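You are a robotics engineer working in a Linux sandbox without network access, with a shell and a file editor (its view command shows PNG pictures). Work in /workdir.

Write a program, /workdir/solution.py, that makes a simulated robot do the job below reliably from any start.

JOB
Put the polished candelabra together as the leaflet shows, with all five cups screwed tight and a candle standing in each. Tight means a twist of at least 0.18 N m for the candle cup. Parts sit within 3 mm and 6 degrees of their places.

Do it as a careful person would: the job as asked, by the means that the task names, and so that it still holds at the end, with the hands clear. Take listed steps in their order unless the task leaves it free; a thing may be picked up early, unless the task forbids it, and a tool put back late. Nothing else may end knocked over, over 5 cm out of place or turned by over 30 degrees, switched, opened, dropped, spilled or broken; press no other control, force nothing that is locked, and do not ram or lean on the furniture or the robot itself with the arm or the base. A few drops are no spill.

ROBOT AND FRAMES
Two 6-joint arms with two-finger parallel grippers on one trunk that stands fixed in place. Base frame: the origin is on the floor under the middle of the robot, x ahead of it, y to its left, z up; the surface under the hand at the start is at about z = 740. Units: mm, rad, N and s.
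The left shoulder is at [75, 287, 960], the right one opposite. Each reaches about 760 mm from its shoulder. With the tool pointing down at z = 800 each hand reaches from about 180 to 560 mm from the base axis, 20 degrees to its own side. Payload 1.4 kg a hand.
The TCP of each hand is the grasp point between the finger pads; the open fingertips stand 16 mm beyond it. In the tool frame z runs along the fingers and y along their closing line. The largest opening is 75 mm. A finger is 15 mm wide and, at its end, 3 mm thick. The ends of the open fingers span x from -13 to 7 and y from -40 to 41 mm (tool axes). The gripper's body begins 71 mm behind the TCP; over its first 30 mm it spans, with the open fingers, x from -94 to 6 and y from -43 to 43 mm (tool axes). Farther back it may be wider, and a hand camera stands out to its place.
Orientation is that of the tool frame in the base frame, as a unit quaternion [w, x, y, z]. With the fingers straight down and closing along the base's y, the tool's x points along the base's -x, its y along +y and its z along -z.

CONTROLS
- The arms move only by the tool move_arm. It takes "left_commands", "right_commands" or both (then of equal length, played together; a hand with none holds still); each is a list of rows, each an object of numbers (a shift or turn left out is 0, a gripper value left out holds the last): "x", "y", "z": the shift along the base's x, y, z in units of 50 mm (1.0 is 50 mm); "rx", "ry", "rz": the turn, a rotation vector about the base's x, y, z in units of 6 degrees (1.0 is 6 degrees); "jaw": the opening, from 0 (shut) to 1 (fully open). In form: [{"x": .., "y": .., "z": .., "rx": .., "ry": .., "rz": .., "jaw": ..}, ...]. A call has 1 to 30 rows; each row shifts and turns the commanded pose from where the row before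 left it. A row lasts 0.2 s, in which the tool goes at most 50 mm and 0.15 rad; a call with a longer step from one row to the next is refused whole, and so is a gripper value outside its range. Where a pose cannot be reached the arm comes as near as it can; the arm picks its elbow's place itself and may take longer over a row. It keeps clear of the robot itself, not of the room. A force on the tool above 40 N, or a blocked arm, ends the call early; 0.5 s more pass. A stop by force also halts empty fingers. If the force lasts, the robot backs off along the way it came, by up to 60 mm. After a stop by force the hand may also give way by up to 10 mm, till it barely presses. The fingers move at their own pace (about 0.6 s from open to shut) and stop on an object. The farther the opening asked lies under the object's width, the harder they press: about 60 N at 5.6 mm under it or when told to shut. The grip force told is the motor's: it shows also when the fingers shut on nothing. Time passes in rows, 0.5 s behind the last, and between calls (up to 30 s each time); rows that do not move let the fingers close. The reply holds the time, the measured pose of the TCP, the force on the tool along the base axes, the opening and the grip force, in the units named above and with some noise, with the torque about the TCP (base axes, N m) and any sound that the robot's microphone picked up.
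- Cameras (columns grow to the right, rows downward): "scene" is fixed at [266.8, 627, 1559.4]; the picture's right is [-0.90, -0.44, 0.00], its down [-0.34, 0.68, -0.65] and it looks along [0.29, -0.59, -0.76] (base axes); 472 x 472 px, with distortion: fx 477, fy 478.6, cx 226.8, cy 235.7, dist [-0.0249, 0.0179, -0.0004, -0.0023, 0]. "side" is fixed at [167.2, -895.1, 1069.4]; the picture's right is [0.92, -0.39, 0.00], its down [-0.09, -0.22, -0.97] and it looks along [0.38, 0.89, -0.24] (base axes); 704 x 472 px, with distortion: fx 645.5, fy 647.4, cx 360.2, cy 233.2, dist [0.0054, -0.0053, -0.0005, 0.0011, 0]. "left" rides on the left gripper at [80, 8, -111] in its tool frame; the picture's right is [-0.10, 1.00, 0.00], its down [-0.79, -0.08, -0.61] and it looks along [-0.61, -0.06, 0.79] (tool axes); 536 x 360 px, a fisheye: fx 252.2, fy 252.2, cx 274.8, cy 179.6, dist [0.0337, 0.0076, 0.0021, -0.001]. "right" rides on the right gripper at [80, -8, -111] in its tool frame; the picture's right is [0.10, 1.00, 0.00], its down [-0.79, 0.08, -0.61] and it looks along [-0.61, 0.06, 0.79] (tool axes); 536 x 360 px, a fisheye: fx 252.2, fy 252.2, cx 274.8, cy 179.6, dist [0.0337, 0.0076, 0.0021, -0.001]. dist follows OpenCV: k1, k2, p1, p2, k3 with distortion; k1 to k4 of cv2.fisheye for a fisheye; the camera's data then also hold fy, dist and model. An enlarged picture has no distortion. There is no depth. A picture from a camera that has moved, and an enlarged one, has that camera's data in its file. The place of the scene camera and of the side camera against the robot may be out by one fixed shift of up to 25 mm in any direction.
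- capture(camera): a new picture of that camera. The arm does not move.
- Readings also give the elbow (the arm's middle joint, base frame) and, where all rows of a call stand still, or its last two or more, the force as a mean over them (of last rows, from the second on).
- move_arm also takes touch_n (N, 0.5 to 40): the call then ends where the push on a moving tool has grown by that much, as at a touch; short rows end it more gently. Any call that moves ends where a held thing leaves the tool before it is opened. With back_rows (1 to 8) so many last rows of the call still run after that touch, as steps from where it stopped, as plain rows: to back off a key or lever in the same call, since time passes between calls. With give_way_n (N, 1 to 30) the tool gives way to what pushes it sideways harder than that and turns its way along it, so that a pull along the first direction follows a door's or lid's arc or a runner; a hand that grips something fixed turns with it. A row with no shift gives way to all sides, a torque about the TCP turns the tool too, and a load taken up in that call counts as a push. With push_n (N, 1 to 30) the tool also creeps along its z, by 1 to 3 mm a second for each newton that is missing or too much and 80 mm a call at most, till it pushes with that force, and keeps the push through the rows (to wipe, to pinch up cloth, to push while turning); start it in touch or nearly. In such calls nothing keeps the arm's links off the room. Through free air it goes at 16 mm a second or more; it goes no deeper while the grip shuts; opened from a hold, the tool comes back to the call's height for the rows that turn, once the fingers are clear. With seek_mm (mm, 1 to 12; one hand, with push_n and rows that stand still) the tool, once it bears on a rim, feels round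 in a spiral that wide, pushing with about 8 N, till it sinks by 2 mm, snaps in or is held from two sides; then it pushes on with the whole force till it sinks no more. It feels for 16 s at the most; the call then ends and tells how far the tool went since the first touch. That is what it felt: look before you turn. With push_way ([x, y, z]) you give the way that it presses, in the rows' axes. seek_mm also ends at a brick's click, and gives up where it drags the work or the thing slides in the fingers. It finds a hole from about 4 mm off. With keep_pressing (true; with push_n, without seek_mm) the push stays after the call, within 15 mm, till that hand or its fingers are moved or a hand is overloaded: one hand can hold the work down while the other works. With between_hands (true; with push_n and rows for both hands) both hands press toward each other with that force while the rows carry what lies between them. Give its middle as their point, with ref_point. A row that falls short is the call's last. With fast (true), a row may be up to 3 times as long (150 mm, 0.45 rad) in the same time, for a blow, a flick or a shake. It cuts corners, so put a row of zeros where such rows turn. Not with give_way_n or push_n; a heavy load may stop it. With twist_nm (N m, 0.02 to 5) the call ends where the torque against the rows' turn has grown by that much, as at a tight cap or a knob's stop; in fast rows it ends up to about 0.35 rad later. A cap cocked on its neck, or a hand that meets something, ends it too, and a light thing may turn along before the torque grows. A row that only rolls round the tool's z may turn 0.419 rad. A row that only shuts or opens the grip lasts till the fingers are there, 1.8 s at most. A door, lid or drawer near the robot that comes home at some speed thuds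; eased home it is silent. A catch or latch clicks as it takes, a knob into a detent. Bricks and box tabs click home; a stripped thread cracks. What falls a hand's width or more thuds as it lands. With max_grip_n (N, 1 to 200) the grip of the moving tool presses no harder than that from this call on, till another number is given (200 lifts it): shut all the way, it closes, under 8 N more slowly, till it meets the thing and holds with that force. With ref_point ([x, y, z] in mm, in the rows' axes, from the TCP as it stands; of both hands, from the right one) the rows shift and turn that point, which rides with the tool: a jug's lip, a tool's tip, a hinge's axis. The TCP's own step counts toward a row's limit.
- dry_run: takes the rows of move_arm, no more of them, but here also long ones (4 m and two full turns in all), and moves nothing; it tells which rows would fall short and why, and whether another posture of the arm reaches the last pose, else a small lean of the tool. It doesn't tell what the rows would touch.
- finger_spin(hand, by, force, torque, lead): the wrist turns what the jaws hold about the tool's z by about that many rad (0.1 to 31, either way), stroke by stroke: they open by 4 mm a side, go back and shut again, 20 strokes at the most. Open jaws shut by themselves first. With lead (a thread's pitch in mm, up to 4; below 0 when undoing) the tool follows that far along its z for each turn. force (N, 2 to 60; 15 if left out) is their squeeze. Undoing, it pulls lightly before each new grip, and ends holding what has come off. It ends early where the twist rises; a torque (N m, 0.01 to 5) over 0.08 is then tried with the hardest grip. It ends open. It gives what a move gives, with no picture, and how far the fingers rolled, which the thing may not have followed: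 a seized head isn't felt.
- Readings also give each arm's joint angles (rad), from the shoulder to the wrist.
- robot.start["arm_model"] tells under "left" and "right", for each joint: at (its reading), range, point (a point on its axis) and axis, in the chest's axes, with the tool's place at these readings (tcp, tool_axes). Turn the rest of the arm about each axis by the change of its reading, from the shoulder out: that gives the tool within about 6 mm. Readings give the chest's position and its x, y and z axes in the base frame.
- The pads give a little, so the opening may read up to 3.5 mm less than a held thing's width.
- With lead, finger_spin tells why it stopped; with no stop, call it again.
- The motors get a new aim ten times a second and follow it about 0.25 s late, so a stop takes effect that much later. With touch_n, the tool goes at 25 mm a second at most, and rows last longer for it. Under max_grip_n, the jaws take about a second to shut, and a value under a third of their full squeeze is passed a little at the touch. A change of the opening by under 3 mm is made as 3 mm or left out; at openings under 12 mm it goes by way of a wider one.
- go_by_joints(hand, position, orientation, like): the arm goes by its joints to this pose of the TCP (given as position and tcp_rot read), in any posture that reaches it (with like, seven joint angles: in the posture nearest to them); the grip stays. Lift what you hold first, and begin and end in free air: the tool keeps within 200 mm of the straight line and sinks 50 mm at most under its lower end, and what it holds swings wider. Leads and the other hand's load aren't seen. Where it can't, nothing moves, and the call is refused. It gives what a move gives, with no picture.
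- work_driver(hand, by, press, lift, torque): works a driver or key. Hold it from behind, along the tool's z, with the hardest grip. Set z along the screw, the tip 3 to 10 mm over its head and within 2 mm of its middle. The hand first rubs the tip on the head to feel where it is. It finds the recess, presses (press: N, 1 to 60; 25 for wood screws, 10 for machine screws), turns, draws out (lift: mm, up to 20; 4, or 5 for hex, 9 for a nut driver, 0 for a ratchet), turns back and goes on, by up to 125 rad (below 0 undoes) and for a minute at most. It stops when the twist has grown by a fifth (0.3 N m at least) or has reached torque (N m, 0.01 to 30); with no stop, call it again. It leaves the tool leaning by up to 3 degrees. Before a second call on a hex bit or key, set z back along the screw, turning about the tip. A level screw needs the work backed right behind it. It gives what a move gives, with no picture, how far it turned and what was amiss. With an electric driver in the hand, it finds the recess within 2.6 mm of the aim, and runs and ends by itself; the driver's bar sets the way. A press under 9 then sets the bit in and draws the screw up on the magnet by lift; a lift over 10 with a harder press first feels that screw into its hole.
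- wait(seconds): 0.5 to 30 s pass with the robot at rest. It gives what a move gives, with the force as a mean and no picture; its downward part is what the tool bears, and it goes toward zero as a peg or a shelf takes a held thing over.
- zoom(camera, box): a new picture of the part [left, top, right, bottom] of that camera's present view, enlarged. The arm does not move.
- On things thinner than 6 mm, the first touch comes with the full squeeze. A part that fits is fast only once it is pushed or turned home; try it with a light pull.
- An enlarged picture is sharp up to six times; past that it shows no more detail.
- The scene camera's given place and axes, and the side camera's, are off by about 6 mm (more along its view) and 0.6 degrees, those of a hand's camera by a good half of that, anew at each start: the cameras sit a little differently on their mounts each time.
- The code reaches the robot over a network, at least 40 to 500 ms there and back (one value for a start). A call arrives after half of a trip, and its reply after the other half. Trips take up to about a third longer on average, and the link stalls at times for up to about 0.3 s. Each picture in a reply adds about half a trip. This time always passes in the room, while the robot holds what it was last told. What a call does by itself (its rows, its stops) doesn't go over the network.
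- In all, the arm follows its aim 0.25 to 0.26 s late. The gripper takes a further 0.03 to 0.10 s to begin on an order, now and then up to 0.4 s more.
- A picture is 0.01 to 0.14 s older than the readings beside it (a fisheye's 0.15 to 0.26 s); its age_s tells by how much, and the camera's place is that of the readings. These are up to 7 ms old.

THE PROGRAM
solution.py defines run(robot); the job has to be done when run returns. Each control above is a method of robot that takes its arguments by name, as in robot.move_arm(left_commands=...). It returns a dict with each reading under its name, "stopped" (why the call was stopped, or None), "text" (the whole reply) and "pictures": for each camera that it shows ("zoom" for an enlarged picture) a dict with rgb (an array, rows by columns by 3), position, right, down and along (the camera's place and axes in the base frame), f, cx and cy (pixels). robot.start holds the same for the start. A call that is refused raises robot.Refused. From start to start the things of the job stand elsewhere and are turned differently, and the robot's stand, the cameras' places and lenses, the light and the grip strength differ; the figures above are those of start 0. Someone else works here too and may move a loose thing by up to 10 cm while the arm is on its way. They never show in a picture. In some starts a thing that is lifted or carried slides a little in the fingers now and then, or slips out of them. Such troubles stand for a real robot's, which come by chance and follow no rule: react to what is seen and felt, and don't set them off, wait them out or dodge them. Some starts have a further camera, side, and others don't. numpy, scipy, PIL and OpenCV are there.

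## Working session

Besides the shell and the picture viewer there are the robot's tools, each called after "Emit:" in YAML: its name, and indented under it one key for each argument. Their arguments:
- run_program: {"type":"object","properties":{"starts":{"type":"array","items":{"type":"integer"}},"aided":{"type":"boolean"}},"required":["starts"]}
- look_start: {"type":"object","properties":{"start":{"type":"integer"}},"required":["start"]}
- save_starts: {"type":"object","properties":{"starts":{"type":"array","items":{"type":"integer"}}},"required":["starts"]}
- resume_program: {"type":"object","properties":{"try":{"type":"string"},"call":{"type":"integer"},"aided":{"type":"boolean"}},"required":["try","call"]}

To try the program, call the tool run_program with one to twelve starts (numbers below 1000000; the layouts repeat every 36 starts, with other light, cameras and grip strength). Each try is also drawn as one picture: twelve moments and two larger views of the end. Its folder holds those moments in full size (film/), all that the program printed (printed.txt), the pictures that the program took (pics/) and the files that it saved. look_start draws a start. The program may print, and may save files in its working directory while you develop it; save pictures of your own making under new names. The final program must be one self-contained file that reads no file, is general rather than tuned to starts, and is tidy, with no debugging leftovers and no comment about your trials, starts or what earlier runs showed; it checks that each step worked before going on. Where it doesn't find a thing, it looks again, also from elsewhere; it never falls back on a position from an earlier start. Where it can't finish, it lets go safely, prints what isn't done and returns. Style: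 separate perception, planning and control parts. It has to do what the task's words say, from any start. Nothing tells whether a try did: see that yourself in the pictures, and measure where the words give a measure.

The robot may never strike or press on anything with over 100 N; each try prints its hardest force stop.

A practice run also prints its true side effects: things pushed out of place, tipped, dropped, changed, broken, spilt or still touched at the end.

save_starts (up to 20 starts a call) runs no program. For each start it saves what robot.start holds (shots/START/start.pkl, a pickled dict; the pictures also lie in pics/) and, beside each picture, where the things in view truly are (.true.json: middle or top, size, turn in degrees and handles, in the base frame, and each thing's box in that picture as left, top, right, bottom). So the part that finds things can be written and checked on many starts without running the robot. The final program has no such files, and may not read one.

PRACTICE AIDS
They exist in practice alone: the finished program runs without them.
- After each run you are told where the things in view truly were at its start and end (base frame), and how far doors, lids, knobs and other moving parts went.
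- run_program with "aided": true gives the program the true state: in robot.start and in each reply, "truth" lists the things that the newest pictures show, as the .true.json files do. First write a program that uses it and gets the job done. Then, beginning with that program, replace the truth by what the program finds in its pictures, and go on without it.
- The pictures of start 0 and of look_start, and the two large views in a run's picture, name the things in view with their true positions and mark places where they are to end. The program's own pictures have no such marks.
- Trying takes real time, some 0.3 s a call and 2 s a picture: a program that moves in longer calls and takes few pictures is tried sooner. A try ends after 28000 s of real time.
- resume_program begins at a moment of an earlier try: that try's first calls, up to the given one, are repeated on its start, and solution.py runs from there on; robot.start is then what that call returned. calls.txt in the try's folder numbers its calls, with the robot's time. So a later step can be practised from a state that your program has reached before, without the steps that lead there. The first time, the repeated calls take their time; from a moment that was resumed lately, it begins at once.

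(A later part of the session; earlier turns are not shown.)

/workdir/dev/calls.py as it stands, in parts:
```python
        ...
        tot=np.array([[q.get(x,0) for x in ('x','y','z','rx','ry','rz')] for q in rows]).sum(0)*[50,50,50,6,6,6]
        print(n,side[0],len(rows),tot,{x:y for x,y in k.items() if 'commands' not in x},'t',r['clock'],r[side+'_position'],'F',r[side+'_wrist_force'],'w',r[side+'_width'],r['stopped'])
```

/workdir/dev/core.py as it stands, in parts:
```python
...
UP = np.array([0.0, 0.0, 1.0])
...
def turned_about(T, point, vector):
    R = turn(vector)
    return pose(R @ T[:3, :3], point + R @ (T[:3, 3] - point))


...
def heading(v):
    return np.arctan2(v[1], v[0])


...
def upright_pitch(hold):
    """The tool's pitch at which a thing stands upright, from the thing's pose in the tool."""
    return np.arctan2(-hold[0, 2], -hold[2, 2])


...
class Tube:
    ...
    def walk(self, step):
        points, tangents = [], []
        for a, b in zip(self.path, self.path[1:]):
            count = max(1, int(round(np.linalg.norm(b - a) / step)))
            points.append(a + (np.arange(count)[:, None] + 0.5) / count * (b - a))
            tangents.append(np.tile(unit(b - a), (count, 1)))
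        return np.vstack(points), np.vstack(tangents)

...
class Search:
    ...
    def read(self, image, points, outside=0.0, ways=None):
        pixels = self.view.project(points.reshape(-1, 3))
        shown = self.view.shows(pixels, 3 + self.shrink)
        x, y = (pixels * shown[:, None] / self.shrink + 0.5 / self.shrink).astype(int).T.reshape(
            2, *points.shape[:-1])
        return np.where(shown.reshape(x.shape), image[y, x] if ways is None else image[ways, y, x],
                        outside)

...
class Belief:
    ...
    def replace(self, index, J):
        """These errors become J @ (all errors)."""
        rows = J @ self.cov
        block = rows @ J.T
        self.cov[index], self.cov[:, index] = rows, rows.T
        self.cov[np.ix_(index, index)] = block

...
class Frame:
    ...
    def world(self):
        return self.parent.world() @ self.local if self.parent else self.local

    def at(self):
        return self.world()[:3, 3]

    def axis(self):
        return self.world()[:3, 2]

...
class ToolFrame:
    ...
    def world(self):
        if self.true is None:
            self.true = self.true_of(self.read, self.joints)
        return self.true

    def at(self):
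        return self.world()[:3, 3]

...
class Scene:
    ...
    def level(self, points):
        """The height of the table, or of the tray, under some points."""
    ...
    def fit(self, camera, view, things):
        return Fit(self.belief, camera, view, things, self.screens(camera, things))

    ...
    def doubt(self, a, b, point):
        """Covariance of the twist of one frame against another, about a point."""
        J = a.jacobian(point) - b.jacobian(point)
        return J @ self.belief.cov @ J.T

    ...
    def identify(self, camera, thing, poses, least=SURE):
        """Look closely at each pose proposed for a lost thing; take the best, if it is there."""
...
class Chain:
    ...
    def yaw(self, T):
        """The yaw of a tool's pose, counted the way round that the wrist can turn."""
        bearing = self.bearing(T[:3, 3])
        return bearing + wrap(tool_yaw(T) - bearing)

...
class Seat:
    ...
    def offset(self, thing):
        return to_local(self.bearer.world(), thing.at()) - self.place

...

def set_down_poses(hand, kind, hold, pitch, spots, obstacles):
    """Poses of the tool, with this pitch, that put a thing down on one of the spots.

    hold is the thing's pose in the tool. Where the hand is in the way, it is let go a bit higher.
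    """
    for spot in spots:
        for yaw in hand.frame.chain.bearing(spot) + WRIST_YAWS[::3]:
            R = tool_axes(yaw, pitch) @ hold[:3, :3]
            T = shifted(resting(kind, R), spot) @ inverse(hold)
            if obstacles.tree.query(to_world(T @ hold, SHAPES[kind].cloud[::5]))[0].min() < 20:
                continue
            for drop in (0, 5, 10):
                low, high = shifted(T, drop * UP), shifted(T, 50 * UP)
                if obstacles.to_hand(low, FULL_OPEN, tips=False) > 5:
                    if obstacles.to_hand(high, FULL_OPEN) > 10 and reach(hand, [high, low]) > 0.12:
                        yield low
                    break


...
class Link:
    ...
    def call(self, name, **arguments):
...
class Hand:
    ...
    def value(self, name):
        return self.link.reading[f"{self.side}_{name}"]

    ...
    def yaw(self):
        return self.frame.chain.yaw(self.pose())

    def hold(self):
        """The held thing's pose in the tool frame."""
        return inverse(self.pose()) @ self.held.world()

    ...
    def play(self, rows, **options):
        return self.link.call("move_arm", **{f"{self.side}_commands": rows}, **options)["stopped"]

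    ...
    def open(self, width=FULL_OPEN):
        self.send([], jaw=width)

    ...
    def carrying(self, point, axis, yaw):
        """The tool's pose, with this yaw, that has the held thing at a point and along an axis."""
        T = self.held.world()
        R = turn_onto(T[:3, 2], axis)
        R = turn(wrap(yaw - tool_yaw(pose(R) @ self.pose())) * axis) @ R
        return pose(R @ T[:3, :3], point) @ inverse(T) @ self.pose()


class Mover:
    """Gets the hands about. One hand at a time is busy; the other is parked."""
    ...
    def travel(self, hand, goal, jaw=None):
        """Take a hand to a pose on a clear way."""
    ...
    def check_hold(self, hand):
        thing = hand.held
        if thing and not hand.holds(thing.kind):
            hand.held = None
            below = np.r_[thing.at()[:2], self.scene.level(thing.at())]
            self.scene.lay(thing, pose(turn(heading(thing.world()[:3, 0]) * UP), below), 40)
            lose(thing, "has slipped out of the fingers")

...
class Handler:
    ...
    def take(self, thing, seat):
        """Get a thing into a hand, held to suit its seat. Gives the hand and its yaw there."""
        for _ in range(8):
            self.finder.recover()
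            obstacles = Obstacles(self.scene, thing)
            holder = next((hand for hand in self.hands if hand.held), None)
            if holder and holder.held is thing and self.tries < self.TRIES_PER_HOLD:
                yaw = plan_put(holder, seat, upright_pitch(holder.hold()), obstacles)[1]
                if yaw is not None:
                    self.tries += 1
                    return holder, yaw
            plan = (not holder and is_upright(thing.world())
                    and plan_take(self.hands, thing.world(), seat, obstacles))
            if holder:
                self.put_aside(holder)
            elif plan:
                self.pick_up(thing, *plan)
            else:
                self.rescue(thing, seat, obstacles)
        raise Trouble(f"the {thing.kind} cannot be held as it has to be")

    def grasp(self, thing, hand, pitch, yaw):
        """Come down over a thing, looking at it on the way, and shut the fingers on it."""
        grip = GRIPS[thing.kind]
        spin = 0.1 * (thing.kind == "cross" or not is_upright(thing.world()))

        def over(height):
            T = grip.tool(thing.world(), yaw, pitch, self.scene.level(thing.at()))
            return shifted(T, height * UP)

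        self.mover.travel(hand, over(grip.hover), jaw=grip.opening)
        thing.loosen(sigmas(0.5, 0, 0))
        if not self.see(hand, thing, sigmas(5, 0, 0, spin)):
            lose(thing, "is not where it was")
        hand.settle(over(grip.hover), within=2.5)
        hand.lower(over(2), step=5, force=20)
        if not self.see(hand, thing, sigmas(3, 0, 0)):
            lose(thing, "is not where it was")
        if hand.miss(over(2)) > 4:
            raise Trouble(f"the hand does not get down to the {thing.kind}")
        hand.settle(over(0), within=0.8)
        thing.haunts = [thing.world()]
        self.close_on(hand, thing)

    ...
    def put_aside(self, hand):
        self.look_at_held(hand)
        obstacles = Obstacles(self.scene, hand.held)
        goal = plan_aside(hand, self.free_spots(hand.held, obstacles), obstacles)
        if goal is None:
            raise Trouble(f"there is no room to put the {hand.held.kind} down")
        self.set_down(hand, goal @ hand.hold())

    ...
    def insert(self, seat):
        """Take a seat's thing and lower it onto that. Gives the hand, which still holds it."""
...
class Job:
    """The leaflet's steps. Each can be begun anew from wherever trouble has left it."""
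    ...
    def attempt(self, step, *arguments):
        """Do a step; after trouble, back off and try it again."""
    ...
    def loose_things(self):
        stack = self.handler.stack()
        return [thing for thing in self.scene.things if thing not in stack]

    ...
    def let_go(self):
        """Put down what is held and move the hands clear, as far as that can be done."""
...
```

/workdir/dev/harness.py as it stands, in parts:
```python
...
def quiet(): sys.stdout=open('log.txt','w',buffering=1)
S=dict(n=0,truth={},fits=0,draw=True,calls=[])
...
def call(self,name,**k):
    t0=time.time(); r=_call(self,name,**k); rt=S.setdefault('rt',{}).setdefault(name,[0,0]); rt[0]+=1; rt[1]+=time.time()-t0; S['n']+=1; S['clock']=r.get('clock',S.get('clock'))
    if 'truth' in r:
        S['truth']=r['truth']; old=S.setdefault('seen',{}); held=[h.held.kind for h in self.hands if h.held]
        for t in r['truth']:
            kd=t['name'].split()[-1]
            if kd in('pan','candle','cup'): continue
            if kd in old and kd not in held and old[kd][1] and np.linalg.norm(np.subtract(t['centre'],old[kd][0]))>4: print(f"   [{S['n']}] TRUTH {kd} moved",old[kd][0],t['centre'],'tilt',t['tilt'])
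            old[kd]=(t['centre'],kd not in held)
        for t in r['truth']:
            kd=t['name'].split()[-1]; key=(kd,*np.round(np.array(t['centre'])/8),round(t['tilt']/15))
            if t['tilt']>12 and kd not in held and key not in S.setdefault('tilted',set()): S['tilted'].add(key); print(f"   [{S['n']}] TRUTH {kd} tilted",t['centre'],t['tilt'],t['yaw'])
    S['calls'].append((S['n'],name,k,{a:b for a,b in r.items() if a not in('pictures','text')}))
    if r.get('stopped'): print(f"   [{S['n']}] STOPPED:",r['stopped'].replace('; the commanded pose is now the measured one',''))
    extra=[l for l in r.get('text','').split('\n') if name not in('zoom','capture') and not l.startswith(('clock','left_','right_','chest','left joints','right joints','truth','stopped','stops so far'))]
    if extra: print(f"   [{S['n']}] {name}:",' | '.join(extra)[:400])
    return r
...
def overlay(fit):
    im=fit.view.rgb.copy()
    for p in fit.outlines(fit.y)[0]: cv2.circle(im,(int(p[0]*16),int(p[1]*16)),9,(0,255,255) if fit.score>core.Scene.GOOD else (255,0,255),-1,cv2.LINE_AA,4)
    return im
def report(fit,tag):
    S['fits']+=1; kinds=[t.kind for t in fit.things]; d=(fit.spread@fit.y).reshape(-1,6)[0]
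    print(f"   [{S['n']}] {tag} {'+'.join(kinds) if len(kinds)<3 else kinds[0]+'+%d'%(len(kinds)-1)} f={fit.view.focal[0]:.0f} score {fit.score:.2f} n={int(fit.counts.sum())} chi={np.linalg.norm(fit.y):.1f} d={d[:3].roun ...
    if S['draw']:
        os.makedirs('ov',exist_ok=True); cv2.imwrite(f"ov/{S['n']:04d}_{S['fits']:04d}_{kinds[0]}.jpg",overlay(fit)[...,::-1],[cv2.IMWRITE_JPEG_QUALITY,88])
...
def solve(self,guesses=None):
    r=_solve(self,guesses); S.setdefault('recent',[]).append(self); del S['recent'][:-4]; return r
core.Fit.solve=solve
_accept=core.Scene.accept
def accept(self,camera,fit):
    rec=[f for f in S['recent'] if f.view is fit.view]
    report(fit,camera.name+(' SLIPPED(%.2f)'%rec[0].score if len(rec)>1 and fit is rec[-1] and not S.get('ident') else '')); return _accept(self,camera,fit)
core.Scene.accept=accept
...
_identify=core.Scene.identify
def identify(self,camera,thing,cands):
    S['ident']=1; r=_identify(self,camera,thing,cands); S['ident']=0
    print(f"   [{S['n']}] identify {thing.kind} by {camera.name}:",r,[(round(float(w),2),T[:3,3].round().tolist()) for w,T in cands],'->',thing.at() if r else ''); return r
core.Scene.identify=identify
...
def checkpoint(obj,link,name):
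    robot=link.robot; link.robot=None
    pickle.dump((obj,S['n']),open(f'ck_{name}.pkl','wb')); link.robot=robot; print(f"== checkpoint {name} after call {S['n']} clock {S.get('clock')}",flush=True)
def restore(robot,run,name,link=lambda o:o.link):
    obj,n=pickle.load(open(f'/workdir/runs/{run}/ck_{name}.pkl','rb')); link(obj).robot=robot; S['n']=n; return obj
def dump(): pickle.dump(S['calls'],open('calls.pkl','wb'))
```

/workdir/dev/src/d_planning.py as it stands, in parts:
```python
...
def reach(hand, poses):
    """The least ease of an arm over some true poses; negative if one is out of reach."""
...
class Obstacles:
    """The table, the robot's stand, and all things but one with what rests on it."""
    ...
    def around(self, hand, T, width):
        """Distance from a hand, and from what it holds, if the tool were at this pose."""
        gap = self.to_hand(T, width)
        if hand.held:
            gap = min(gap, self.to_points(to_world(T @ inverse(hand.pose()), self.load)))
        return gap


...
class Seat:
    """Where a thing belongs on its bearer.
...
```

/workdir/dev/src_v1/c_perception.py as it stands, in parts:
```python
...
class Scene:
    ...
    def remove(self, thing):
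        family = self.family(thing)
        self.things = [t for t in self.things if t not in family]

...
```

View /tmp/ov.png

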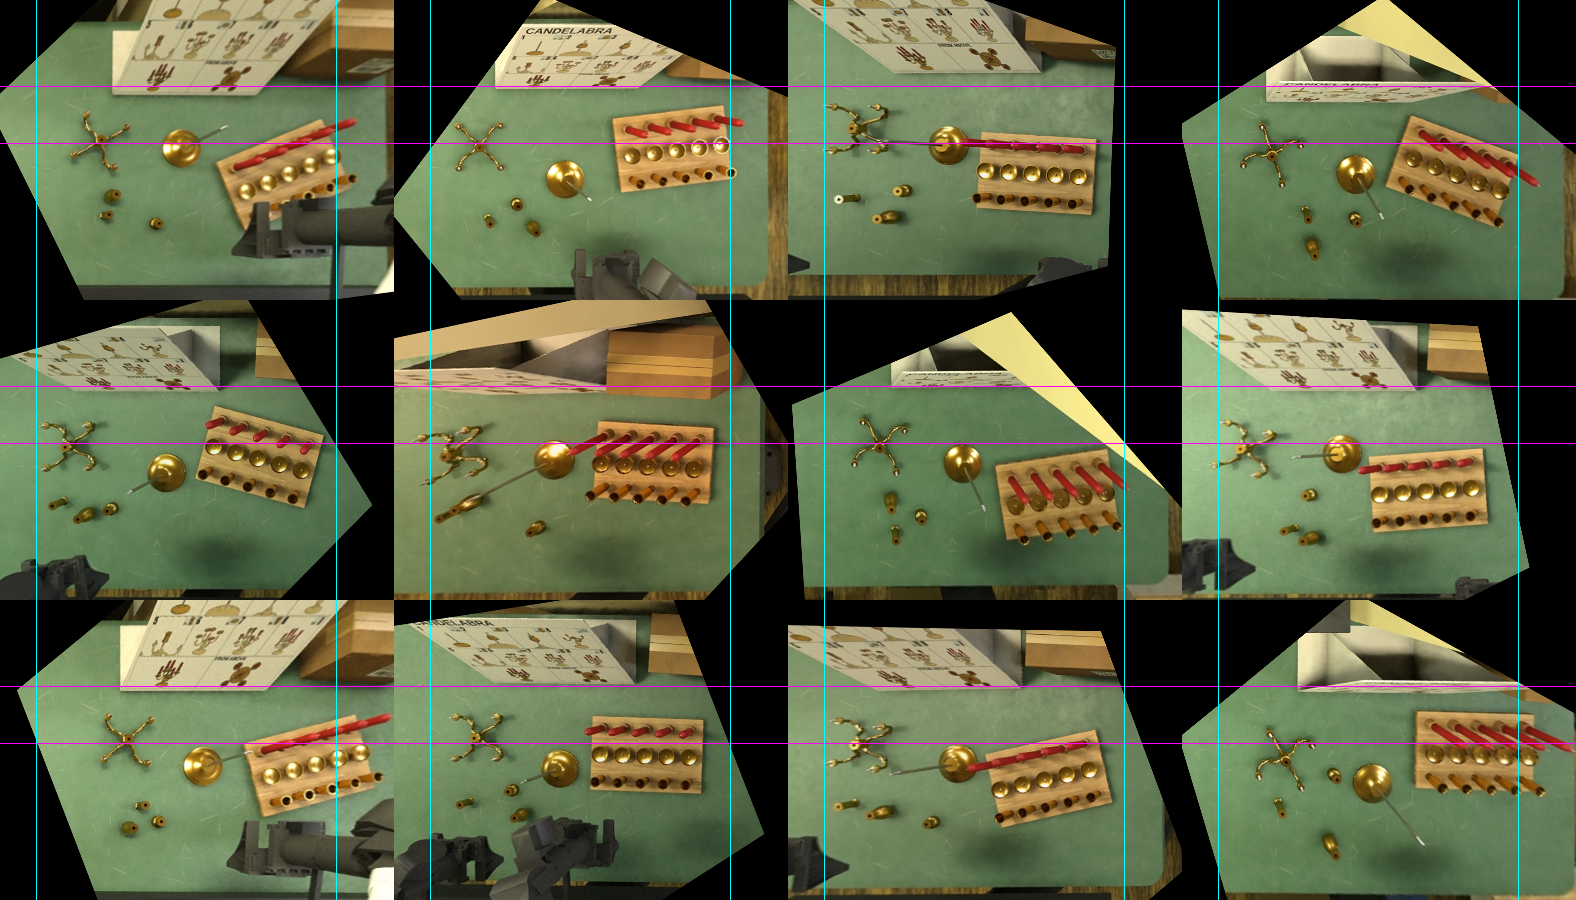

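```bash
cd /workdir; python3 - <<'E'
p='dev/harness.py'; s=open(p).read()
s=s.replace('''def identify(self,camera,thing,cands):
    S['ident']=1; r=_identify(self,camera,thing,cands); S['ident']=0
    print(f"   [{S['n']}] identify {thing.kind} by {camera.name}:",r,[(round(float(w),2),T[:3,3].round().tolist()) for w,T in cands],'->',thing.at() if r else ''); return r''','''def identify(self,camera,thing,poses,*a):
    S['ident']=[]; r=_identify(self,camera,thing,poses,*a); fits=S['ident']; S['ident']=None
    for f in fits:
        if S['draw']: S['fits']+=1; os.makedirs('ov',exist_ok=True); cv2.imwrite(f"ov/{S['n']:04d}_{S['fits']:04d}_id_{f.score:.2f}.jpg",overlay(f)[...,::-1],[cv2.IMWRITE_JPEG_QUALITY,88])
    if len(poses): print(f"   [{S['n']}] identify {thing.kind} by {camera.name}:",not thing.lost,[(T[:3,3].round().tolist(),round(float(T[2,2]))) for T in poses],[round(float(f.score),2) for f in fits],'->',(thing.at(),thing.axis()) if not thing.lost else '')
    return r''')
s=s.replace("del S['recent'][:-4]; return r","del S['recent'][:-4]\n    if S.get('ident') is not None: S['ident'].append(self)\n    return r")
s=s.replace("and not S.get('ident')","and S.get('ident') is None")
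s=s.replace('''    report(fit,camera.name+(''','''    S['lastfit']=fit; report(fit,camera.name+(''')
s=s.replace('''f={fit.view.focal[0]:.0f} score {fit.score:.2f} n''','''f={fit.view.focal[0]:.0f} score {fit.score:.2f}{' rest %.2f/%d'%(np.average(fit.scores[1:],0,fit.counts[1:]+1e-9),fit.counts[1:].sum()) if len(kinds)>1 and kinds[0] not in('foot','tray') else ''} n''')
s=s.replace("def restore(robot,run,name,link=lambda o:o.link):","def restore(robot,run,name,link=lambda o:o.scene.link):")
open(p,'w').write(s)
E
cat > dev/devjob.py <<'E'
"dev: tracing and step checkpoints"
from harness import *
import traceback
def wrapm(cls,name,after=None,before=None):
    f=getattr(cls,name)
    def g(self,*a,**k):
        if before: before(self,*a,**k)
        r=f(self,*a,**k)
        if after: after(self,r,*a,**k)
        return r
    setattr(cls,name,g)
def P(*a): print(f"  [{S['n']}]",*a)
wrapm(Handler,'pick_up',lambda j,r,thing,h,pitch,yaw:P('took',thing.kind,h.side,'pitch %.0f/%.0f'%(np.degrees(pitch),np.degrees(upright_pitch(h.hold()))),'w',h.value('width'),'in hand',thing.local[:3,3],'axis',thing.axis()))
wrapm(Handler,'align',lambda j,r,h,seat,yaw:P('aligned',seat.offset(h.held)-seat.entry*UP,'doubt',np.sqrt(np.diag(j.scene.doubt(h.held,seat.bearer,h.held.at())))[:3],'in hand',h.held.local[:3,3]))
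wrapm(Handler,'insert',lambda j,h,seat:P('inserted',seat.offset(h.held),np.degrees(h.held.axis()[:2]),'F',h.value('wrist_force')))
wrapm(Handler,'confirm',lambda j,r,seat,*a:P('confirmed',seat.kind,seat.offset(seat.thing),'cross yaw %.0f'%np.degrees(heading(j.finder.parts['cross'].world()[:3,0])),'foot',j.finder.parts['foot'].at()[:2]))
wrapm(Handler,'put_aside',before=lambda j,h:P('ASIDE',h.held.kind))
wrapm(Handler,'rescue',before=lambda j,t,*a:P('RESCUE',t.kind,t.at(),t.axis()))
wrapm(Handler,'set_down',before=lambda j,h,T:P('set down',h.held.kind,T[:3,3],T[:3,2]))
wrapm(Finder,'find',lambda j,r,t:P('FOUND',t.kind,t.at(),t.axis(),'on seat' if t.parent else ''),lambda j,t:P('FIND',t.kind,t.at()))
_t=Job.tighten
def tighten(self,hand,seat,low,idle):
    n=len(S['calls']); y=hand.yaw(); r=_t(self,hand,seat,low,idle)
    P('TIGHTEN',r,'idle %.2f'%idle,'h %.1f'%seat.offset(hand.held)[2],'turn %.0f'%np.degrees(y-hand.yaw()),[c[3][hand.side+'_torque'][2] for c in S['calls'][n:] if c[1]=='move_arm'],'side',seat.offset(hand.held)[:2]); return r
Job.tighten=tighten
wrapm(Handler,'close_on',lambda j,r,h,thing:thing.kind=='cup' and P('gripped cup z %.1f'%thing.at()[2],thing.local[:3,3]))
_ps=core.plan_strokes
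def ps(*a):
    r=_ps(*a); P('strokes',np.degrees(r)); return r
core.plan_strokes=ps
_b=Mover.back_off
def back_off(self):
    P('TROUBLE',repr(sys.exc_info()[1]))
    if 'go down' not in repr(sys.exc_info()[1]) and 'job' in S: S['ntr']=S.get('ntr',0)+1; checkpoint(S['job'],self.scene.link,'trouble%d'%S['ntr'])
    return _b(self)
Mover.back_off=back_off
_steps=Job.steps
def steps(self):
    c=self.__dict__.setdefault('dev_seats',{})
    for name,f,*a in _steps(self):
        if a:
            old=c.setdefault(name,a[0])
            if old is not a[0]: a[0].__dict__=old.__dict__
        yield (name,f,*a)
Job.steps=steps
def devrun(robot,run=None,ck=None,until=None,noside=False,hook=None,after=None):
    quiet(); t0=time.time(); c0=time.process_time(); out='done'
    if run: job=restore(robot,run,ck)
    else:
        job=Job(robot); job.dev_done=[]
    if noside: job.scene.fixed=[c for c in job.scene.fixed if c.name!='side']
    S['job']=job; name='hook'
    try:
        if hook: hook(job)
        for name,*step in job.steps():
            if name in job.dev_done: continue
            print(f"STEP {name}")
            job.attempt(*step); job.dev_done.append(name)
            tag=name.replace(' of 5','').replace('the ','').replace(' ','')
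            if not tag.startswith('check'): checkpoint(job,job.scene.link,tag)
            if tag==until: break
        if after: after(job)
    except Trouble as e: out=f'GAVE UP at {name}: {e}'; job.let_go()
    except Exception: out=f'CRASH at {name}'; traceback.print_exc(file=sys.stdout)
    dump(); print('END',out,'real %.0f cpu %.0f'%(time.time()-t0,time.process_time()-c0),{k:(v[0],round(v[1])) for k,v in S['rt'].items()})
    print(out,file=sys.__stdout__)
E
cat > solution.py <<'E'
import sys; sys.path.insert(0,'/workdir/dev')
from devjob import *
def run(robot): devrun(robot,until='collar')
E
python3 - <<'E'
import sys; sys.path.insert(0,'/workdir/dev')
import devjob
# crude undefined-name check
import ast,builtins,core
t=ast.parse(open('/workdir/dev/core.py').read())
bound={n.id for n in ast.walk(t) if isinstance(n,ast.Name) and isinstance(n.ctx,ast.Store)}|{a.arg for n in ast.walk(t) if isinstance(n,ast.arguments) for a in n.args+n.kwonlyargs+[x for x in (n.vararg,n.kwarg) if x]}|{n.name for n in ast.walk(t) if isinstance(n,(ast.FunctionDef,ast.ClassDef,ast.ExceptHandler))}|set(dir(builtins))|set(dir(core))
print({n.id for n in ast.walk(t) if isinstance(n,ast.Name)}-bound)
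used={n.id for n in ast.walk(t) if isinstance(n,ast.Name) and isinstance(n.ctx,ast.Load)}|{n.attr for n in ast.walk(t) if isinstance(n,ast.Attribute)}
print('unused',[n.name for n in ast.walk(t) if isinstance(n,(ast.FunctionDef,ast.ClassDef)) and n.name not in used],[n.id for a in t.body if isinstance(a,ast.Assign) for n in ast.walk(a) if isinstance(n,ast.Name) and n.id not in used])
E
```

```text
set()
unused ['run', 'measure'] ['HUB_TOP']
```

Emit:
run_program:
  starts: [10]
  aided: true

```text
start 10: the program ran to its end; ended at 250 s after 131 calls; force stops 0; side effects: none; picture: runs/021_start10/film.png
truly, at the start (base frame, mm): candelabra foot middle [512.0, 38.0, 816.0], turned -106.0 degrees; brass collar middle [341.0, 114.0, 750.0], turned -64.0 degrees; brass baluster middle [375.0, 245.0, 761.0], turned -61.0 degrees; brass sleeve middle [398.0, 345.0, 757.0], turned -118.0 degrees; brass arm cross middle [573.0, 289.0, 765.0], turned -54.0 degrees; drip pan middle [441.0, -104.0, 762.0], turned -78.0 degrees; red candle middle [514.0, -88.0, 793.0], turned -78.0 degrees; drip pan middle [454.0, -168.0, 762.0], turned -78.0 degrees; red candle middle [528.0, -152.0, 793.0], turned -78.0 degrees; drip pan middle [468.0, -231.0, 762.0], turned -78.0 degrees; red candle middle [542.0, -215.0, 793.0], turned -78.0 degrees; drip pan middle [482.0, -295.0, 762.0], turned -78.0 degrees; red candle middle [555.0, -279.0, 793.0], turned -78.0 degrees; drip pan middle [496.0, -358.0, 762.0], turned -78.0 degrees; red candle middle [569.0, -342.0, 793.0], turned -78.0 degrees; candle cup middle [367.0, -120.0, 768.0], turned -78.0 degrees
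truly, at the end (base frame, mm): candelabra foot middle [286.0, 16.0, 816.0], turned -131.0 degrees; brass collar middle [285.0, 16.0, 772.0], turned -24.0 degrees; brass baluster middle [375.0, 245.0, 761.0], turned -61.0 degrees; brass sleeve middle [398.0, 345.0, 757.0], turned -118.0 degrees; brass arm cross middle [573.0, 289.0, 765.0], turned -54.0 degrees; drip pan middle [441.0, -104.0, 762.0], turned -78.0 degrees; red candle middle [514.0, -88.0, 793.0], turned -78.0 degrees; drip pan middle [454.0, -168.0, 762.0], turned -78.0 degrees; red candle middle [528.0, -152.0, 793.0], turned -78.0 degrees; drip pan middle [468.0, -231.0, 762.0], turned -78.0 degrees; red candle middle [542.0, -215.0, 793.0], turned -78.0 degrees; drip pan middle [482.0, -295.0, 762.0], turned -78.0 degrees; red candle middle [555.0, -279.0, 793.0], turned -78.0 degrees; drip pan middle [496.0, -358.0, 762.0], turned -78.0 degrees; red candle middle [569.0, -342.0, 793.0], turned -78.0 degrees; candle cup middle [367.0, -120.0, 768.0], turned -78.0 degrees
done
```

```bash
cd /workdir; cut -c1-170 runs/021_start10/log.txt | head -130
```

```text
STEP finding the parts
   [1] right fingers f=332 score 0.88 n=156 chi=1.0 d=[-2.3  0.5 -1.1] [ 0.2 -0.1 -0.1]
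   [4] right tray+15 f=370 score 0.72 n=818 chi=0.8 d=[10.6  0.8 -3.9] [-0.   1.   0.1]
   [4] identify tray by right: True [([455.0, -233.0, 740.0], 1)] [0.72, 0.72, 0.72] -> (array([ 468.58, -231.62,  739.9 ]), array([ 0.01, -0.  ,  1.  ]))
   [6] right tray+15 f=252 score 0.63 n=1047 chi=0.6 d=[-0.1  0.8 -0.9] [0.1 0.  0. ]
   [7] right tray+15 f=191 score 0.66 n=953 chi=0.9 d=[-0.1  0.1  0. ] [ 0.1 -0.   0. ]
   [9] right tray+15 f=252 score 0.62 n=1133 chi=0.8 d=[-0.4  0.8  0.6] [ 0.1  0.  -0. ]
   [10] right tray+15 f=332 score 0.72 n=739 chi=1.9 d=[0.2 0.3 0.2] [-0.  0. -0.]
   [11] left fingers f=333 score 0.94 n=148 chi=1.6 d=[ 0.6  0.3 -5.6] [-0.2  0.  -0.1]
   [14] left tray+15 f=252 score 0.51 n=665 chi=2.7 d=[ 34.7 -10.6  53. ] [-4.3 -4.5  2.6]
   [15] left foot f=910 score 0.80 n=413 chi=0.8 d=[ 7.1 -2.2 -0.8] [-0.3  0.3 -0. ]
   [15] identify foot by left: True [([497.0, 43.0, 740.0], 1)] [0.8, 0.8, 0.8] -> (array([505.51,  41.94, 740.  ]), array([0., 0., 1.]))
   [16] left cross f=1321 score 0.65 n=642 chi=1.2 d=[1.3 1.2 0.9] [0.2 0.2 1.6]
   [16] identify cross by left: True [([563.0, 292.0, 740.0], 1)] [0.65, 0.65] -> (array([565.26, 292.26, 740.  ]), array([ 0., -0.,  1.]))
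   [18] left baluster f=1336 score 0.68 n=289 chi=2.2 d=[-1.1  0.4  0.6] [-0.   0.5  0. ]
   [18] identify baluster by left: True [([368.0, 247.0, 740.0], 1), ([323.0, 127.0, 740.0], 1)] [0.68, 0.17, 0.68] -> (array([367.61, 247.15, 740.  ]), array([0., 0., 1.
   [20] left collar f=1033 score 0.84 n=164 chi=0.7 d=[ 0.   0.2 -0.7] [ 0.1 -0.  -0. ]
   [20] identify collar by left: True [([335.0, 115.0, 740.0], 1), ([398.0, 352.0, 740.0], 1)] [0.84, 0.48, 0.84] -> (array([334.66, 115.5 , 740.  ]), array([ 0., -0.,  1
   [21] left sleeve f=1266 score 0.84 n=217 chi=0.5 d=[-1.3 -1.3 -0.4] [ 0. -0.  0.]
   [21] identify sleeve by left: True [([392.0, 349.0, 740.0], 1)] [0.84, 0.84] -> (array([390.45, 347.62, 740.  ]), array([ 0., -0.,  1.]))
   [23] left tray+20 f=252 score 0.55 n=808 chi=2.5 d=[-2.  -4.7  0. ] [-0.4 -0.  -0.2]
   [24] left foot f=1167 score 0.75 n=583 chi=2.3 d=[ 0.4 -0.3  0.8] [-0.1 -0.1  0. ]
   [25] left cross f=529 score 0.67 n=353 chi=1.0 d=[-0.2  0.3  0. ] [0.  0.1 0. ]
   [26] left baluster f=1065 score 0.78 n=208 chi=2.2 d=[ 0.6  0.2 -0.4] [-0.   0.2 -0.1]
   [27] left collar f=1299 score 0.81 n=222 chi=1.1 d=[ 0.2 -0.  -0.3] [-0.   0.1 -0. ]
   [29] left tray+20 f=252 score 0.63 n=471 chi=1.1 d=[ 0.5  1.2 -2.1] [ 0.2 -0.1 -0. ]
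   [30] left foot f=528 score 0.79 n=284 chi=1.1 d=[-0.3  0.5  0.4] [-0.1  0.  -0. ]
   [31] left cross f=1162 score 0.71 n=419 chi=1.6 d=[-0.2  0.5  0.4] [0. 0. 0.]
   [32] left baluster f=1172 score 0.75 n=253 chi=1.4 d=[ 0.5 -0.1 -0.7] [-0.   0.1  0. ]
   [33] left collar f=699 score 0.85 n=110 chi=0.9 d=[ 0.1 -0.4 -0.6] [ 0.1 -0.1  0. ]
   [34] left sleeve f=1453 score 0.81 n=258 chi=1.6 d=[-0.5 -0.3  0.5] [ 0.1 -0.2 -0. ]
   [36] scene tray+20 f=452 score 0.63 n=630 chi=1.2 d=[ 9.1 -3.5  8.7] [ 0.4 -0.   0.2]
   [37] scene tray+15 f=1256 score 0.75 n=1158 chi=2.2 d=[ 0.6 -0.8  0.2] [ 0.2  0.1 -0. ]
   [38] scene foot f=2527 score 0.85 n=520 chi=1.1 d=[ 0.4 -0.3 -0.5] [-0.1 -0.  -0. ]
   [39] scene cross f=2517 score 0.75 n=517 chi=2.4 d=[ 1.1 -0.3 -1. ] [-0.2 -0.  -0.2]
   [40] scene baluster f=2530 score 0.79 n=143 chi=1.2 d=[-0.1  0.9 -0.9] [-0.1 -0.  -0. ]
   [41] scene collar f=2537 score 0.89 n=116 chi=0.6 d=[-0.5  1.5 -1.2] [-0.1 -0.  -0. ]
   [42] scene sleeve f=2527 score 0.91 n=105 chi=0.4 d=[-0.3  1.4 -1. ] [ 0.  -0.1  0. ]
   [43] side tray+20 f=646 score 0.74 n=762 chi=1.3 d=[14.3 -1.2 11.2] [ 0.2 -0.2 -0.5]
   [44] side tray+15 f=938 score 0.78 n=991 chi=1.2 d=[ 0.1 -0.1 -0.2] [0.1 0.  0. ]
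   [45] side foot f=2737 score 0.74 n=286 chi=2.3 d=[ 0.4  1.3 -1. ] [-0.2  0.1  0. ]
   [46] side MISS cross f=3407 score 0.00 n=0 chi=0.0 d=[0. 0. 0.] [0. 0. 0.]
   [47] side baluster f=3649 score 0.75 n=197 chi=1.8 d=[ 0.1 -1.2 -0. ] [-0. -0. -0.]
   [48] side collar f=3649 score 0.92 n=186 chi=1.9 d=[-0.2 -0.4 -0.1] [ 0.2 -0.2  0. ]
   [49] side sleeve f=3649 score 0.93 n=115 chi=1.3 d=[-0.  -0.4  0.3] [-0.1  0.  -0. ]
== checkpoint findingparts after call 49 clock 85.6
STEP standing the foot
   [51] left foot f=640 score 0.77 n=518 chi=2.6 d=[3.3 0.1 3.3] [-0.4 -0.2 -0. ]
   [54] left foot f=413 score 0.77 n=510 chi=4.3 d=[-2.6 -2.4 -0.6] [ 0.   0.1 -0. ]
   [60] left foot f=385 score 0.77 n=414 chi=4.5 d=[ 2.4 -1.5  0.4] [-0.7 -0.6  0.1]
  [60] took foot left pitch 25/24 w 7.6 in hand [ 37.52   0.04 103.98] axis [0.01 0.   1.  ]
  [60] set down foot [280.  20. 740.] [0. 0. 1.]
   [62] left foot f=389 score 0.79 n=427 chi=2.7 d=[-0.3  0.3 -0.5] [0.  0.2 0. ]
   [68] left foot f=658 score 0.80 n=429 chi=1.0 d=[-0.8  1.1  0.7] [-0.1  0.   0. ]
== checkpoint standingfoot after call 68 clock 138.8
STEP the collar
   [70] left collar f=1535 score 0.72 n=427 chi=1.3 d=[-0.7  0.7  0.2] [0.4 0.2 0. ]
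   [73] left collar f=1430 score 0.70 n=425 chi=1.5 d=[0.1 0.2 0.6] [-0.2 -0.2 -0. ]
   [77] left collar f=1417 score 0.67 n=367 chi=0.4 d=[-0.   0.1  0. ] [0.3 0.3 0. ]
  [77] took collar left pitch -13/-13 w 35.2 in hand [-0.31  0.02 18.82] axis [-0. -0.  1.]
   [79] left collar f=1449 score 0.64 n=367 chi=0.7 d=[0.  0.  0.1] [ 0.  -0.2  0. ]
   [80] left foot f=1118 score 0.81 n=598 chi=2.8 d=[-1.2 -2.9  0.7] [-0.3  0.1 -0. ]
   [82] scene collar+foot f=2537 score 0.90 rest 0.91/221 n=257 chi=1.5 d=[ 0.1  0.9 -0.2] [-0.1 -0.  -0. ]
   [83] side collar+foot f=3652 score 0.86 rest 0.82/132 n=270 chi=1.0 d=[-0.2 -0.5 -0.1] [ 0.1 -0.1  0. ]
   [84] left collar+foot f=1011 score 0.73 rest 0.82/369 n=736 chi=3.0 d=[ 0.  -0.  -0.3] [0.1 0.  0. ]
   [88] left collar+foot f=988 score 0.75 rest 0.83/317 n=683 chi=1.4 d=[ 0.  -0.  -0.2] [-0.  0. -0.]
   [92] left collar+foot f=992 score 0.76 rest 0.83/372 n=739 chi=1.6 d=[ 0.1 -0.  -0.2] [ 0. -0.  0.]
   [96] left collar+foot f=1001 score 0.76 rest 0.83/379 n=745 chi=0.9 d=[ 0.   0.  -0.1] [-0.  0. -0.]
   [99] left collar+foot f=986 score 0.75 rest 0.82/361 n=727 chi=1.1 d=[ 0.  -0.  -0.2] [ 0. -0. -0.]
  [99] aligned [0.17 0.26 3.06] doubt [0.28 0.18 0.29] in hand [-0.52  0.04 18.93]
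   [100] STOPPED: stopped in row 14 (left hand): the force on the tool changed by as much as was asked; the commanded pose now lies on the row's line, as far along as the
   [102] STOPPED: stopped in row 5 (left hand): the force on the tool changed by as much as was asked; the commanded pose now lies on the row's line, as far along as the 
  [103] TROUBLE Trouble('the collar does not go down')
   [106] left collar f=1467 score 0.66 n=368 chi=4.2 d=[0.4 0.  0.6] [ 0.2 -1.1  0. ]
   [107] left foot f=1154 score 0.80 n=584 chi=1.0 d=[-0.1 -0.1  0.4] [-0.1 -0.1 -0. ]
   [109] scene collar+foot f=2537 score 0.91 rest 0.92/221 n=254 chi=1.5 d=[-0.2 -0.1  0.6] [-0.  -0.1 -0. ]
   [110] side collar+foot f=3652 score 0.86 rest 0.83/132 n=271 chi=1.4 d=[-0.4 -1.   0.3] [ 0.1 -0.3  0. ]
   [111] left collar+foot f=1028 score 0.76 rest 0.81/365 n=734 chi=2.4 d=[-0. -0.  0.] [ 0.1 -0.1  0. ]
   [115] left collar+foot f=974 score 0.77 rest 0.84/304 n=665 chi=1.8 d=[0. 0. 0.] [ 0.1 -0.1 -0. ]
   [119] left collar+foot f=1002 score 0.77 rest 0.82/372 n=741 chi=1.2 d=[ 0.  0. -0.] [ 0.  -0.1  0. ]
   [123] left collar+foot f=980 score 0.77 rest 0.83/302 n=666 chi=1.4 d=[ 0. -0. -0.] [ 0.1 -0.   0. ]
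   [126] left collar+foot f=988 score 0.78 rest 0.83/330 n=699 chi=1.0 d=[ 0.  -0.  -0.1] [ 0.1 -0.1  0. ]
  [126] aligned [-0.02 -0.26  3.19] doubt [0.25 0.2  0.28] in hand [-0.83  0.05 18.3 ]
  [129] inserted [ 0.43  0.76 -0.76] [-0.05 -0.04] F [-1.4, 1.6, 3.9]
   [131] left foot+collar f=1487 score 0.76 n=1168 chi=1.4 d=[0.4 0.3 0.3] [ 0.1 -0.1 -0. ]
  [131] confirmed collar [ 0.12 -0.08  0.06] cross yaw 37 foot [279.66  18.45]
== checkpoint collar after call 131 clock 249.3
END done real 284 cpu 46 {'zoom': (60, 91), 'move_arm': (63, 136), 'capture': (8, 11)}
```

```bash
cd /workdir
cat > dev/drops.py <<'E'
"dev: drop things on purpose to try the search and the rescue"
from devjob import *
def start_no(): return int(os.getcwd().split('start')[-1])
def seat_for(job,kind):
    h={'collar':22,'baluster':42,'sleeve':106,'pan':140,'cup':143,'candle':157}[kind]
    return Seat(kind,job.foot,h*UP,max(ROD_TOP-h,12))
def drop(job,kind,height,lean,rng,share):
    H,M=job.handler,job.mover
    print(f'STEP drop {kind} {height} {lean} {share}')
    seat=seat_for(job,kind)
    cands=[t for t in job.loose_things() if t.kind==kind and not getattr(t,'used',0)]
    thing=min(cands,key=lambda t:np.linalg.norm(t.at()-job.foot.at())); thing.used=1; start=thing.at()
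    hand,yaw=job.attempt(H.take,thing,seat)
    at=start+share*(job.foot.at()-start); at[2]=job.scene.level(at)+height
    ob=Obstacles(job.scene,thing)
    for up in range(0,120,5):
        goal=hand.carrying(at+up*UP,UP,hand.yaw()); goal=turned_about(goal,at+up*UP,goal[:3,1]*lean*DEG)
        if ob.around(hand,goal,60)>6 and reach(hand,[goal])>0.03: break
    M.travel(hand,goal); P('DROPPING from',thing.at())
    hand.open(hand.value('width')+14); job.scene.link.call('wait',seconds=1.5)
    try: M.check_hold(hand)
    except Trouble: M.back_off()
    job.attempt(H.take,thing,seat)
    P('RECOVERED',kind)
    job.attempt(lambda:[H.put_aside(h) for h in H.hands if h.held]); job.attempt(job.finder.recover)
def scenario(plan):
    def after(job):
        rng=np.random.default_rng(start_no())
        for k,(kind,height,lean,share) in enumerate(plan):
            try: drop(job,kind,height,lean,rng,share)
            except Trouble as e:
                P('FAILED',kind,e)
                for t in list(job.scene.things):
                    if t.lost: job.scene.things.remove(t)
                job.let_go()
            checkpoint(job,job.scene.link,f'drop{k}')
    return after
E
cat > solution.py <<'E'
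import sys; sys.path.insert(0,'/workdir/dev')
from drops import *
PLANS={0:[('cup',100,0,0.5),('pan',100,0,0.5),('candle',60,0,0.6),('sleeve',80,0,0.3)],
       1:[('pan',30,0,0.15),('cup',30,0,0.15),('candle',30,0,0.1),('collar',100,10,0.3)],
       2:[('baluster',100,10,0.3),('sleeve',20,25,0.2),('cup',30,30,0.4),('pan',140,10,0.4)],
       3:[('candle',30,0,0.7),('collar',40,15,0.3),('cup',140,0,0.3),('baluster',30,20,0.3)]}
def run(robot): devrun(robot,until='standingfoot',after=scenario(PLANS[start_no()%4]))
E
```

```text
(no output)
```

Emit:
run_program:
  starts: [36,37,38,39]
  aided: true

```text
start 36: the program ran to its end; ended at 341 s after 249 calls; force stops 0; side effects: none; picture: runs/022_start36/film.png
truly, at the start (base frame, mm): candelabra foot middle [560.0, 41.0, 816.0], turned -106.0 degrees; brass collar middle [337.0, 119.0, 750.0], turned -128.0 degrees; brass baluster middle [418.0, 253.0, 761.0], turned -80.0 degrees; brass sleeve middle [361.0, 270.0, 757.0], turned -60.0 degrees; brass arm cross middle [573.0, 294.0, 765.0], turned -63.0 degrees; drip pan middle [428.0, -130.0, 762.0], turned -68.0 degrees; red candle middle [498.0, -101.0, 793.0], turned -68.0 degrees; drip pan middle [453.0, -190.0, 762.0], turned -68.0 degrees; red candle middle [522.0, -162.0, 793.0], turned -68.0 degrees; drip pan middle [478.0, -250.0, 762.0], turned -68.0 degrees; red candle middle [547.0, -222.0, 793.0], turned -68.0 degrees; drip pan middle [502.0, -310.0, 762.0], turned -68.0 degrees; red candle middle [572.0, -282.0, 793.0], turned -68.0 degrees; drip pan middle [527.0, -370.0, 762.0], turned -68.0 degrees; red candle middle [597.0, -342.0, 793.0], turned -68.0 degrees; candle cup middle [359.0, -158.0, 768.0],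 turned -68.0 degrees
truly, at the end (base frame, mm): candelabra foot middle [298.0, -2.0, 816.0], turned -133.0 degrees; brass collar middle [337.0, 119.0, 750.0], turned -128.0 degrees; brass baluster middle [418.0, 253.0, 761.0], turned -80.0 degrees; brass sleeve middle [341.0, 188.0, 757.0], turned -61.0 degrees; brass arm cross middle [573.0, 294.0, 765.0], turned -63.0 degrees; drip pan middle [472.0, -7.0, 744.0], turned -21.0 degrees; red candle middle [313.0, 198.0, 783.0], turned -44.0 degrees; drip pan middle [453.0, -190.0, 762.0], turned -68.0 degrees; red candle middle [522.0, -162.0, 793.0], turned -68.0 degrees; drip pan middle [478.0, -250.0, 762.0], turned -68.0 degrees; red candle middle [547.0, -222.0, 793.0], turned -68.0 degrees; drip pan middle [502.0, -310.0, 762.0], turned -68.0 degrees; red candle middle [572.0, -282.0, 793.0], turned -68.0 degrees; drip pan middle [527.0, -370.0, 762.0], turned -68.0 degrees; red candle middle [597.0, -342.0, 793.0], turned -68.0 degrees; candle cup middle [271.0, -206.0, 758.0], turned 47.0 degrees
CRASH at standing the foot

start 37: the program ran to its end; ended at 310 s after 206 calls; force stops 0; side effects: none; picture: runs/022_start37/film.png
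truly, at the start (base frame, mm): candelabra foot middle [468.0, 48.0, 816.0], turned -75.0 degrees; brass collar middle [395.0, 192.0, 750.0], turned -98.0 degrees; brass baluster middle [331.0, 147.0, 761.0], turned -112.0 degrees; brass sleeve middle [352.0, 276.0, 757.0], turned -57.0 degrees; brass arm cross middle [574.0, 307.0, 765.0], turned -44.0 degrees; drip pan middle [543.0, -138.0, 762.0], turned -83.0 degrees; red candle middle [618.0, -129.0, 793.0], turned -83.0 degrees; drip pan middle [551.0, -203.0, 762.0], turned -83.0 degrees; red candle middle [626.0, -194.0, 793.0], turned -83.0 degrees; drip pan middle [559.0, -267.0, 762.0], turned -83.0 degrees; red candle middle [633.0, -258.0, 793.0], turned -83.0 degrees; drip pan middle [566.0, -332.0, 762.0], turned -83.0 degrees; red candle middle [641.0, -323.0, 793.0], turned -83.0 degrees; drip pan middle [574.0, -396.0, 762.0], turned -83.0 degrees; red candle middle [648.0, -388.0, 793.0], turned -83.0 degrees; candle cup middle [469.0, -147.0, 768.0], turned -83.0 degrees
truly, at the end (base frame, mm): candelabra foot middle [296.0, -3.0, 816.0], turned -102.0 degrees; brass collar middle [434.0, 190.0, 750.0], turned -96.0 degrees; brass baluster middle [331.0, 147.0, 761.0], turned -112.0 degrees; brass sleeve middle [352.0, 276.0, 757.0], turned -57.0 degrees; brass arm cross middle [574.0, 307.0, 765.0], turned -44.0 degrees; drip pan middle [475.0, -50.0, 744.0], turned -75.0 degrees; red candle middle [556.0, -9.0, 783.0], turned -72.0 degrees; drip pan middle [551.0, -203.0, 762.0], turned -83.0 degrees; red candle middle [626.0, -194.0, 793.0], turned -83.0 degrees; drip pan middle [559.0, -267.0, 762.0], turned -83.0 degrees; red candle middle [633.0, -258.0, 793.0], turned -83.0 degrees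; drip pan middle [566.0, -332.0, 762.0], turned -83.0 degrees; red candle middle [641.0, -323.0, 793.0], turned -83.0 degrees; drip pan middle [574.0, -396.0, 762.0], turned -83.0 degrees; red candle middle [648.0, -388.0, 793.0], turned -83.0 degrees; candle cup middle [377.0, -157.0, 758.0], turned -84.0 degrees
done

start 38: the program ran to its end; ended at 222 s after 169 calls; force stops 0; side effects: cand vase on the floor; picture: runs/022_start38/film.png
truly, at the start (base frame, mm): candelabra foot middle [572.0, 58.0, 816.0], turned -91.0 degrees; brass collar middle [441.0, 182.0, 750.0], turned -75.0 degrees; brass baluster middle [366.0, 210.0, 761.0], turned -66.0 degrees; brass sleeve middle [419.0, 326.0, 757.0], turned -61.0 degrees; brass arm cross middle [616.0, 283.0, 765.0], turned -45.0 degrees; drip pan middle [500.0, -71.0, 762.0], turned -94.0 degrees; red candle middle [574.0, -75.0, 793.0], turned -94.0 degrees; drip pan middle [496.0, -135.0, 762.0], turned -94.0 degrees; red candle middle [570.0, -140.0, 793.0], turned -94.0 degrees; drip pan middle [492.0, -200.0, 762.0], turned -94.0 degrees; red candle middle [566.0, -205.0, 793.0], turned -94.0 degrees; drip pan middle [488.0, -265.0, 762.0], turned -94.0 degrees; red candle middle [563.0, -270.0, 793.0], turned -94.0 degrees; drip pan middle [484.0, -330.0, 762.0], turned -94.0 degrees; red candle middle [559.0, -335.0, 793.0], turned -94.0 degrees; candle cup middle [425.0, -66.0, 768.0], turned -94.0 degrees
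truly, at the end (base frame, mm): candelabra foot middle [288.0, 18.0, 816.0], turned -115.0 degrees; brass collar middle [441.0, 182.0, 750.0], turned -75.0 degrees; brass baluster middle [350.0, 473.0, 17.0], turned -40.0 degrees; brass sleeve middle [419.0, 326.0, 757.0], turned -61.0 degrees; brass arm cross middle [616.0, 283.0, 765.0], turned -45.0 degrees; drip pan middle [500.0, -71.0, 762.0], turned -94.0 degrees; red candle middle [574.0, -75.0, 793.0], turned -94.0 degrees; drip pan middle [496.0, -135.0, 762.0], turned -94.0 degrees; red candle middle [570.0, -140.0, 793.0], turned -94.0 degrees; drip pan middle [492.0, -200.0, 762.0], turned -94.0 degrees; red candle middle [566.0, -205.0, 793.0], turned -94.0 degrees; drip pan middle [488.0, -265.0, 762.0], turned -94.0 degrees; red candle middle [563.0, -270.0, 793.0], turned -94.0 degrees; drip pan middle [484.0, -330.0, 762.0], turned -94.0 degrees; red candle middle [559.0, -335.0, 793.0], turned -94.0 degrees; candle cup middle [425.0, -66.0, 768.0], turned -94.0 degrees
CRASH at standing the foot

start 39: the program ran to its end; ended at 416 s after 330 calls; force stops 0; side effects: none; picture: runs/022_start39/film.png
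truly, at the start (base frame, mm): candelabra foot middle [511.0, 49.0, 816.0], turned -84.0 degrees; brass collar middle [384.0, 51.0, 750.0], turned -106.0 degrees; brass baluster middle [312.0, 179.0, 761.0], turned -58.0 degrees; brass sleeve middle [405.0, 195.0, 757.0], turned -83.0 degrees; brass arm cross middle [585.0, 298.0, 765.0], turned -71.0 degrees; drip pan middle [572.0, -106.0, 762.0], turned -110.0 degrees; red candle middle [643.0, -131.0, 793.0], turned -110.0 degrees; drip pan middle [550.0, -167.0, 762.0], turned -110.0 degrees; red candle middle [621.0, -192.0, 793.0], turned -110.0 degrees; drip pan middle [528.0, -228.0, 762.0], turned -110.0 degrees; red candle middle [599.0, -253.0, 793.0], turned -110.0 degrees; drip pan middle [506.0, -289.0, 762.0], turned -110.0 degrees; red candle middle [576.0, -315.0, 793.0], turned -110.0 degrees; drip pan middle [484.0, -350.0, 762.0], turned -110.0 degrees; red candle middle [554.0, -376.0, 793.0], turned -110.0 degrees; candle cup middle [502.0, -80.0, 768.0], turned -110.0 degrees
truly, at the end (base frame, mm): candelabra foot middle [295.0, -22.0, 816.0], turned -110.0 degrees; brass collar middle [441.0, 112.0, 750.0], turned -17.0 degrees; brass baluster middle [271.0, 150.0, 757.0], turned -175.0 degrees; brass sleeve middle [405.0, 195.0, 757.0], turned -83.0 degrees; brass arm cross middle [585.0, 298.0, 765.0], turned -71.0 degrees; drip pan middle [572.0, -106.0, 762.0], turned -110.0 degrees; red candle middle [482.0, 33.0, 783.0], turned -103.0 degrees; drip pan middle [550.0, -167.0, 762.0], turned -110.0 degrees; red candle middle [621.0, -192.0, 793.0], turned -110.0 degrees; drip pan middle [528.0, -228.0, 762.0], turned -110.0 degrees; red candle middle [599.0, -253.0, 793.0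], turned -110.0 degrees; drip pan middle [506.0, -289.0, 762.0], turned -110.0 degrees; red candle middle [576.0, -315.0, 793.0], turned -110.0 degrees; drip pan middle [484.0, -350.0, 762.0], turned -110.0 degrees; red candle middle [554.0, -376.0, 793.0], turned -110.0 degrees; candle cup middle [321.0, -208.0, 758.0], turned -109.0 degrees
done
```

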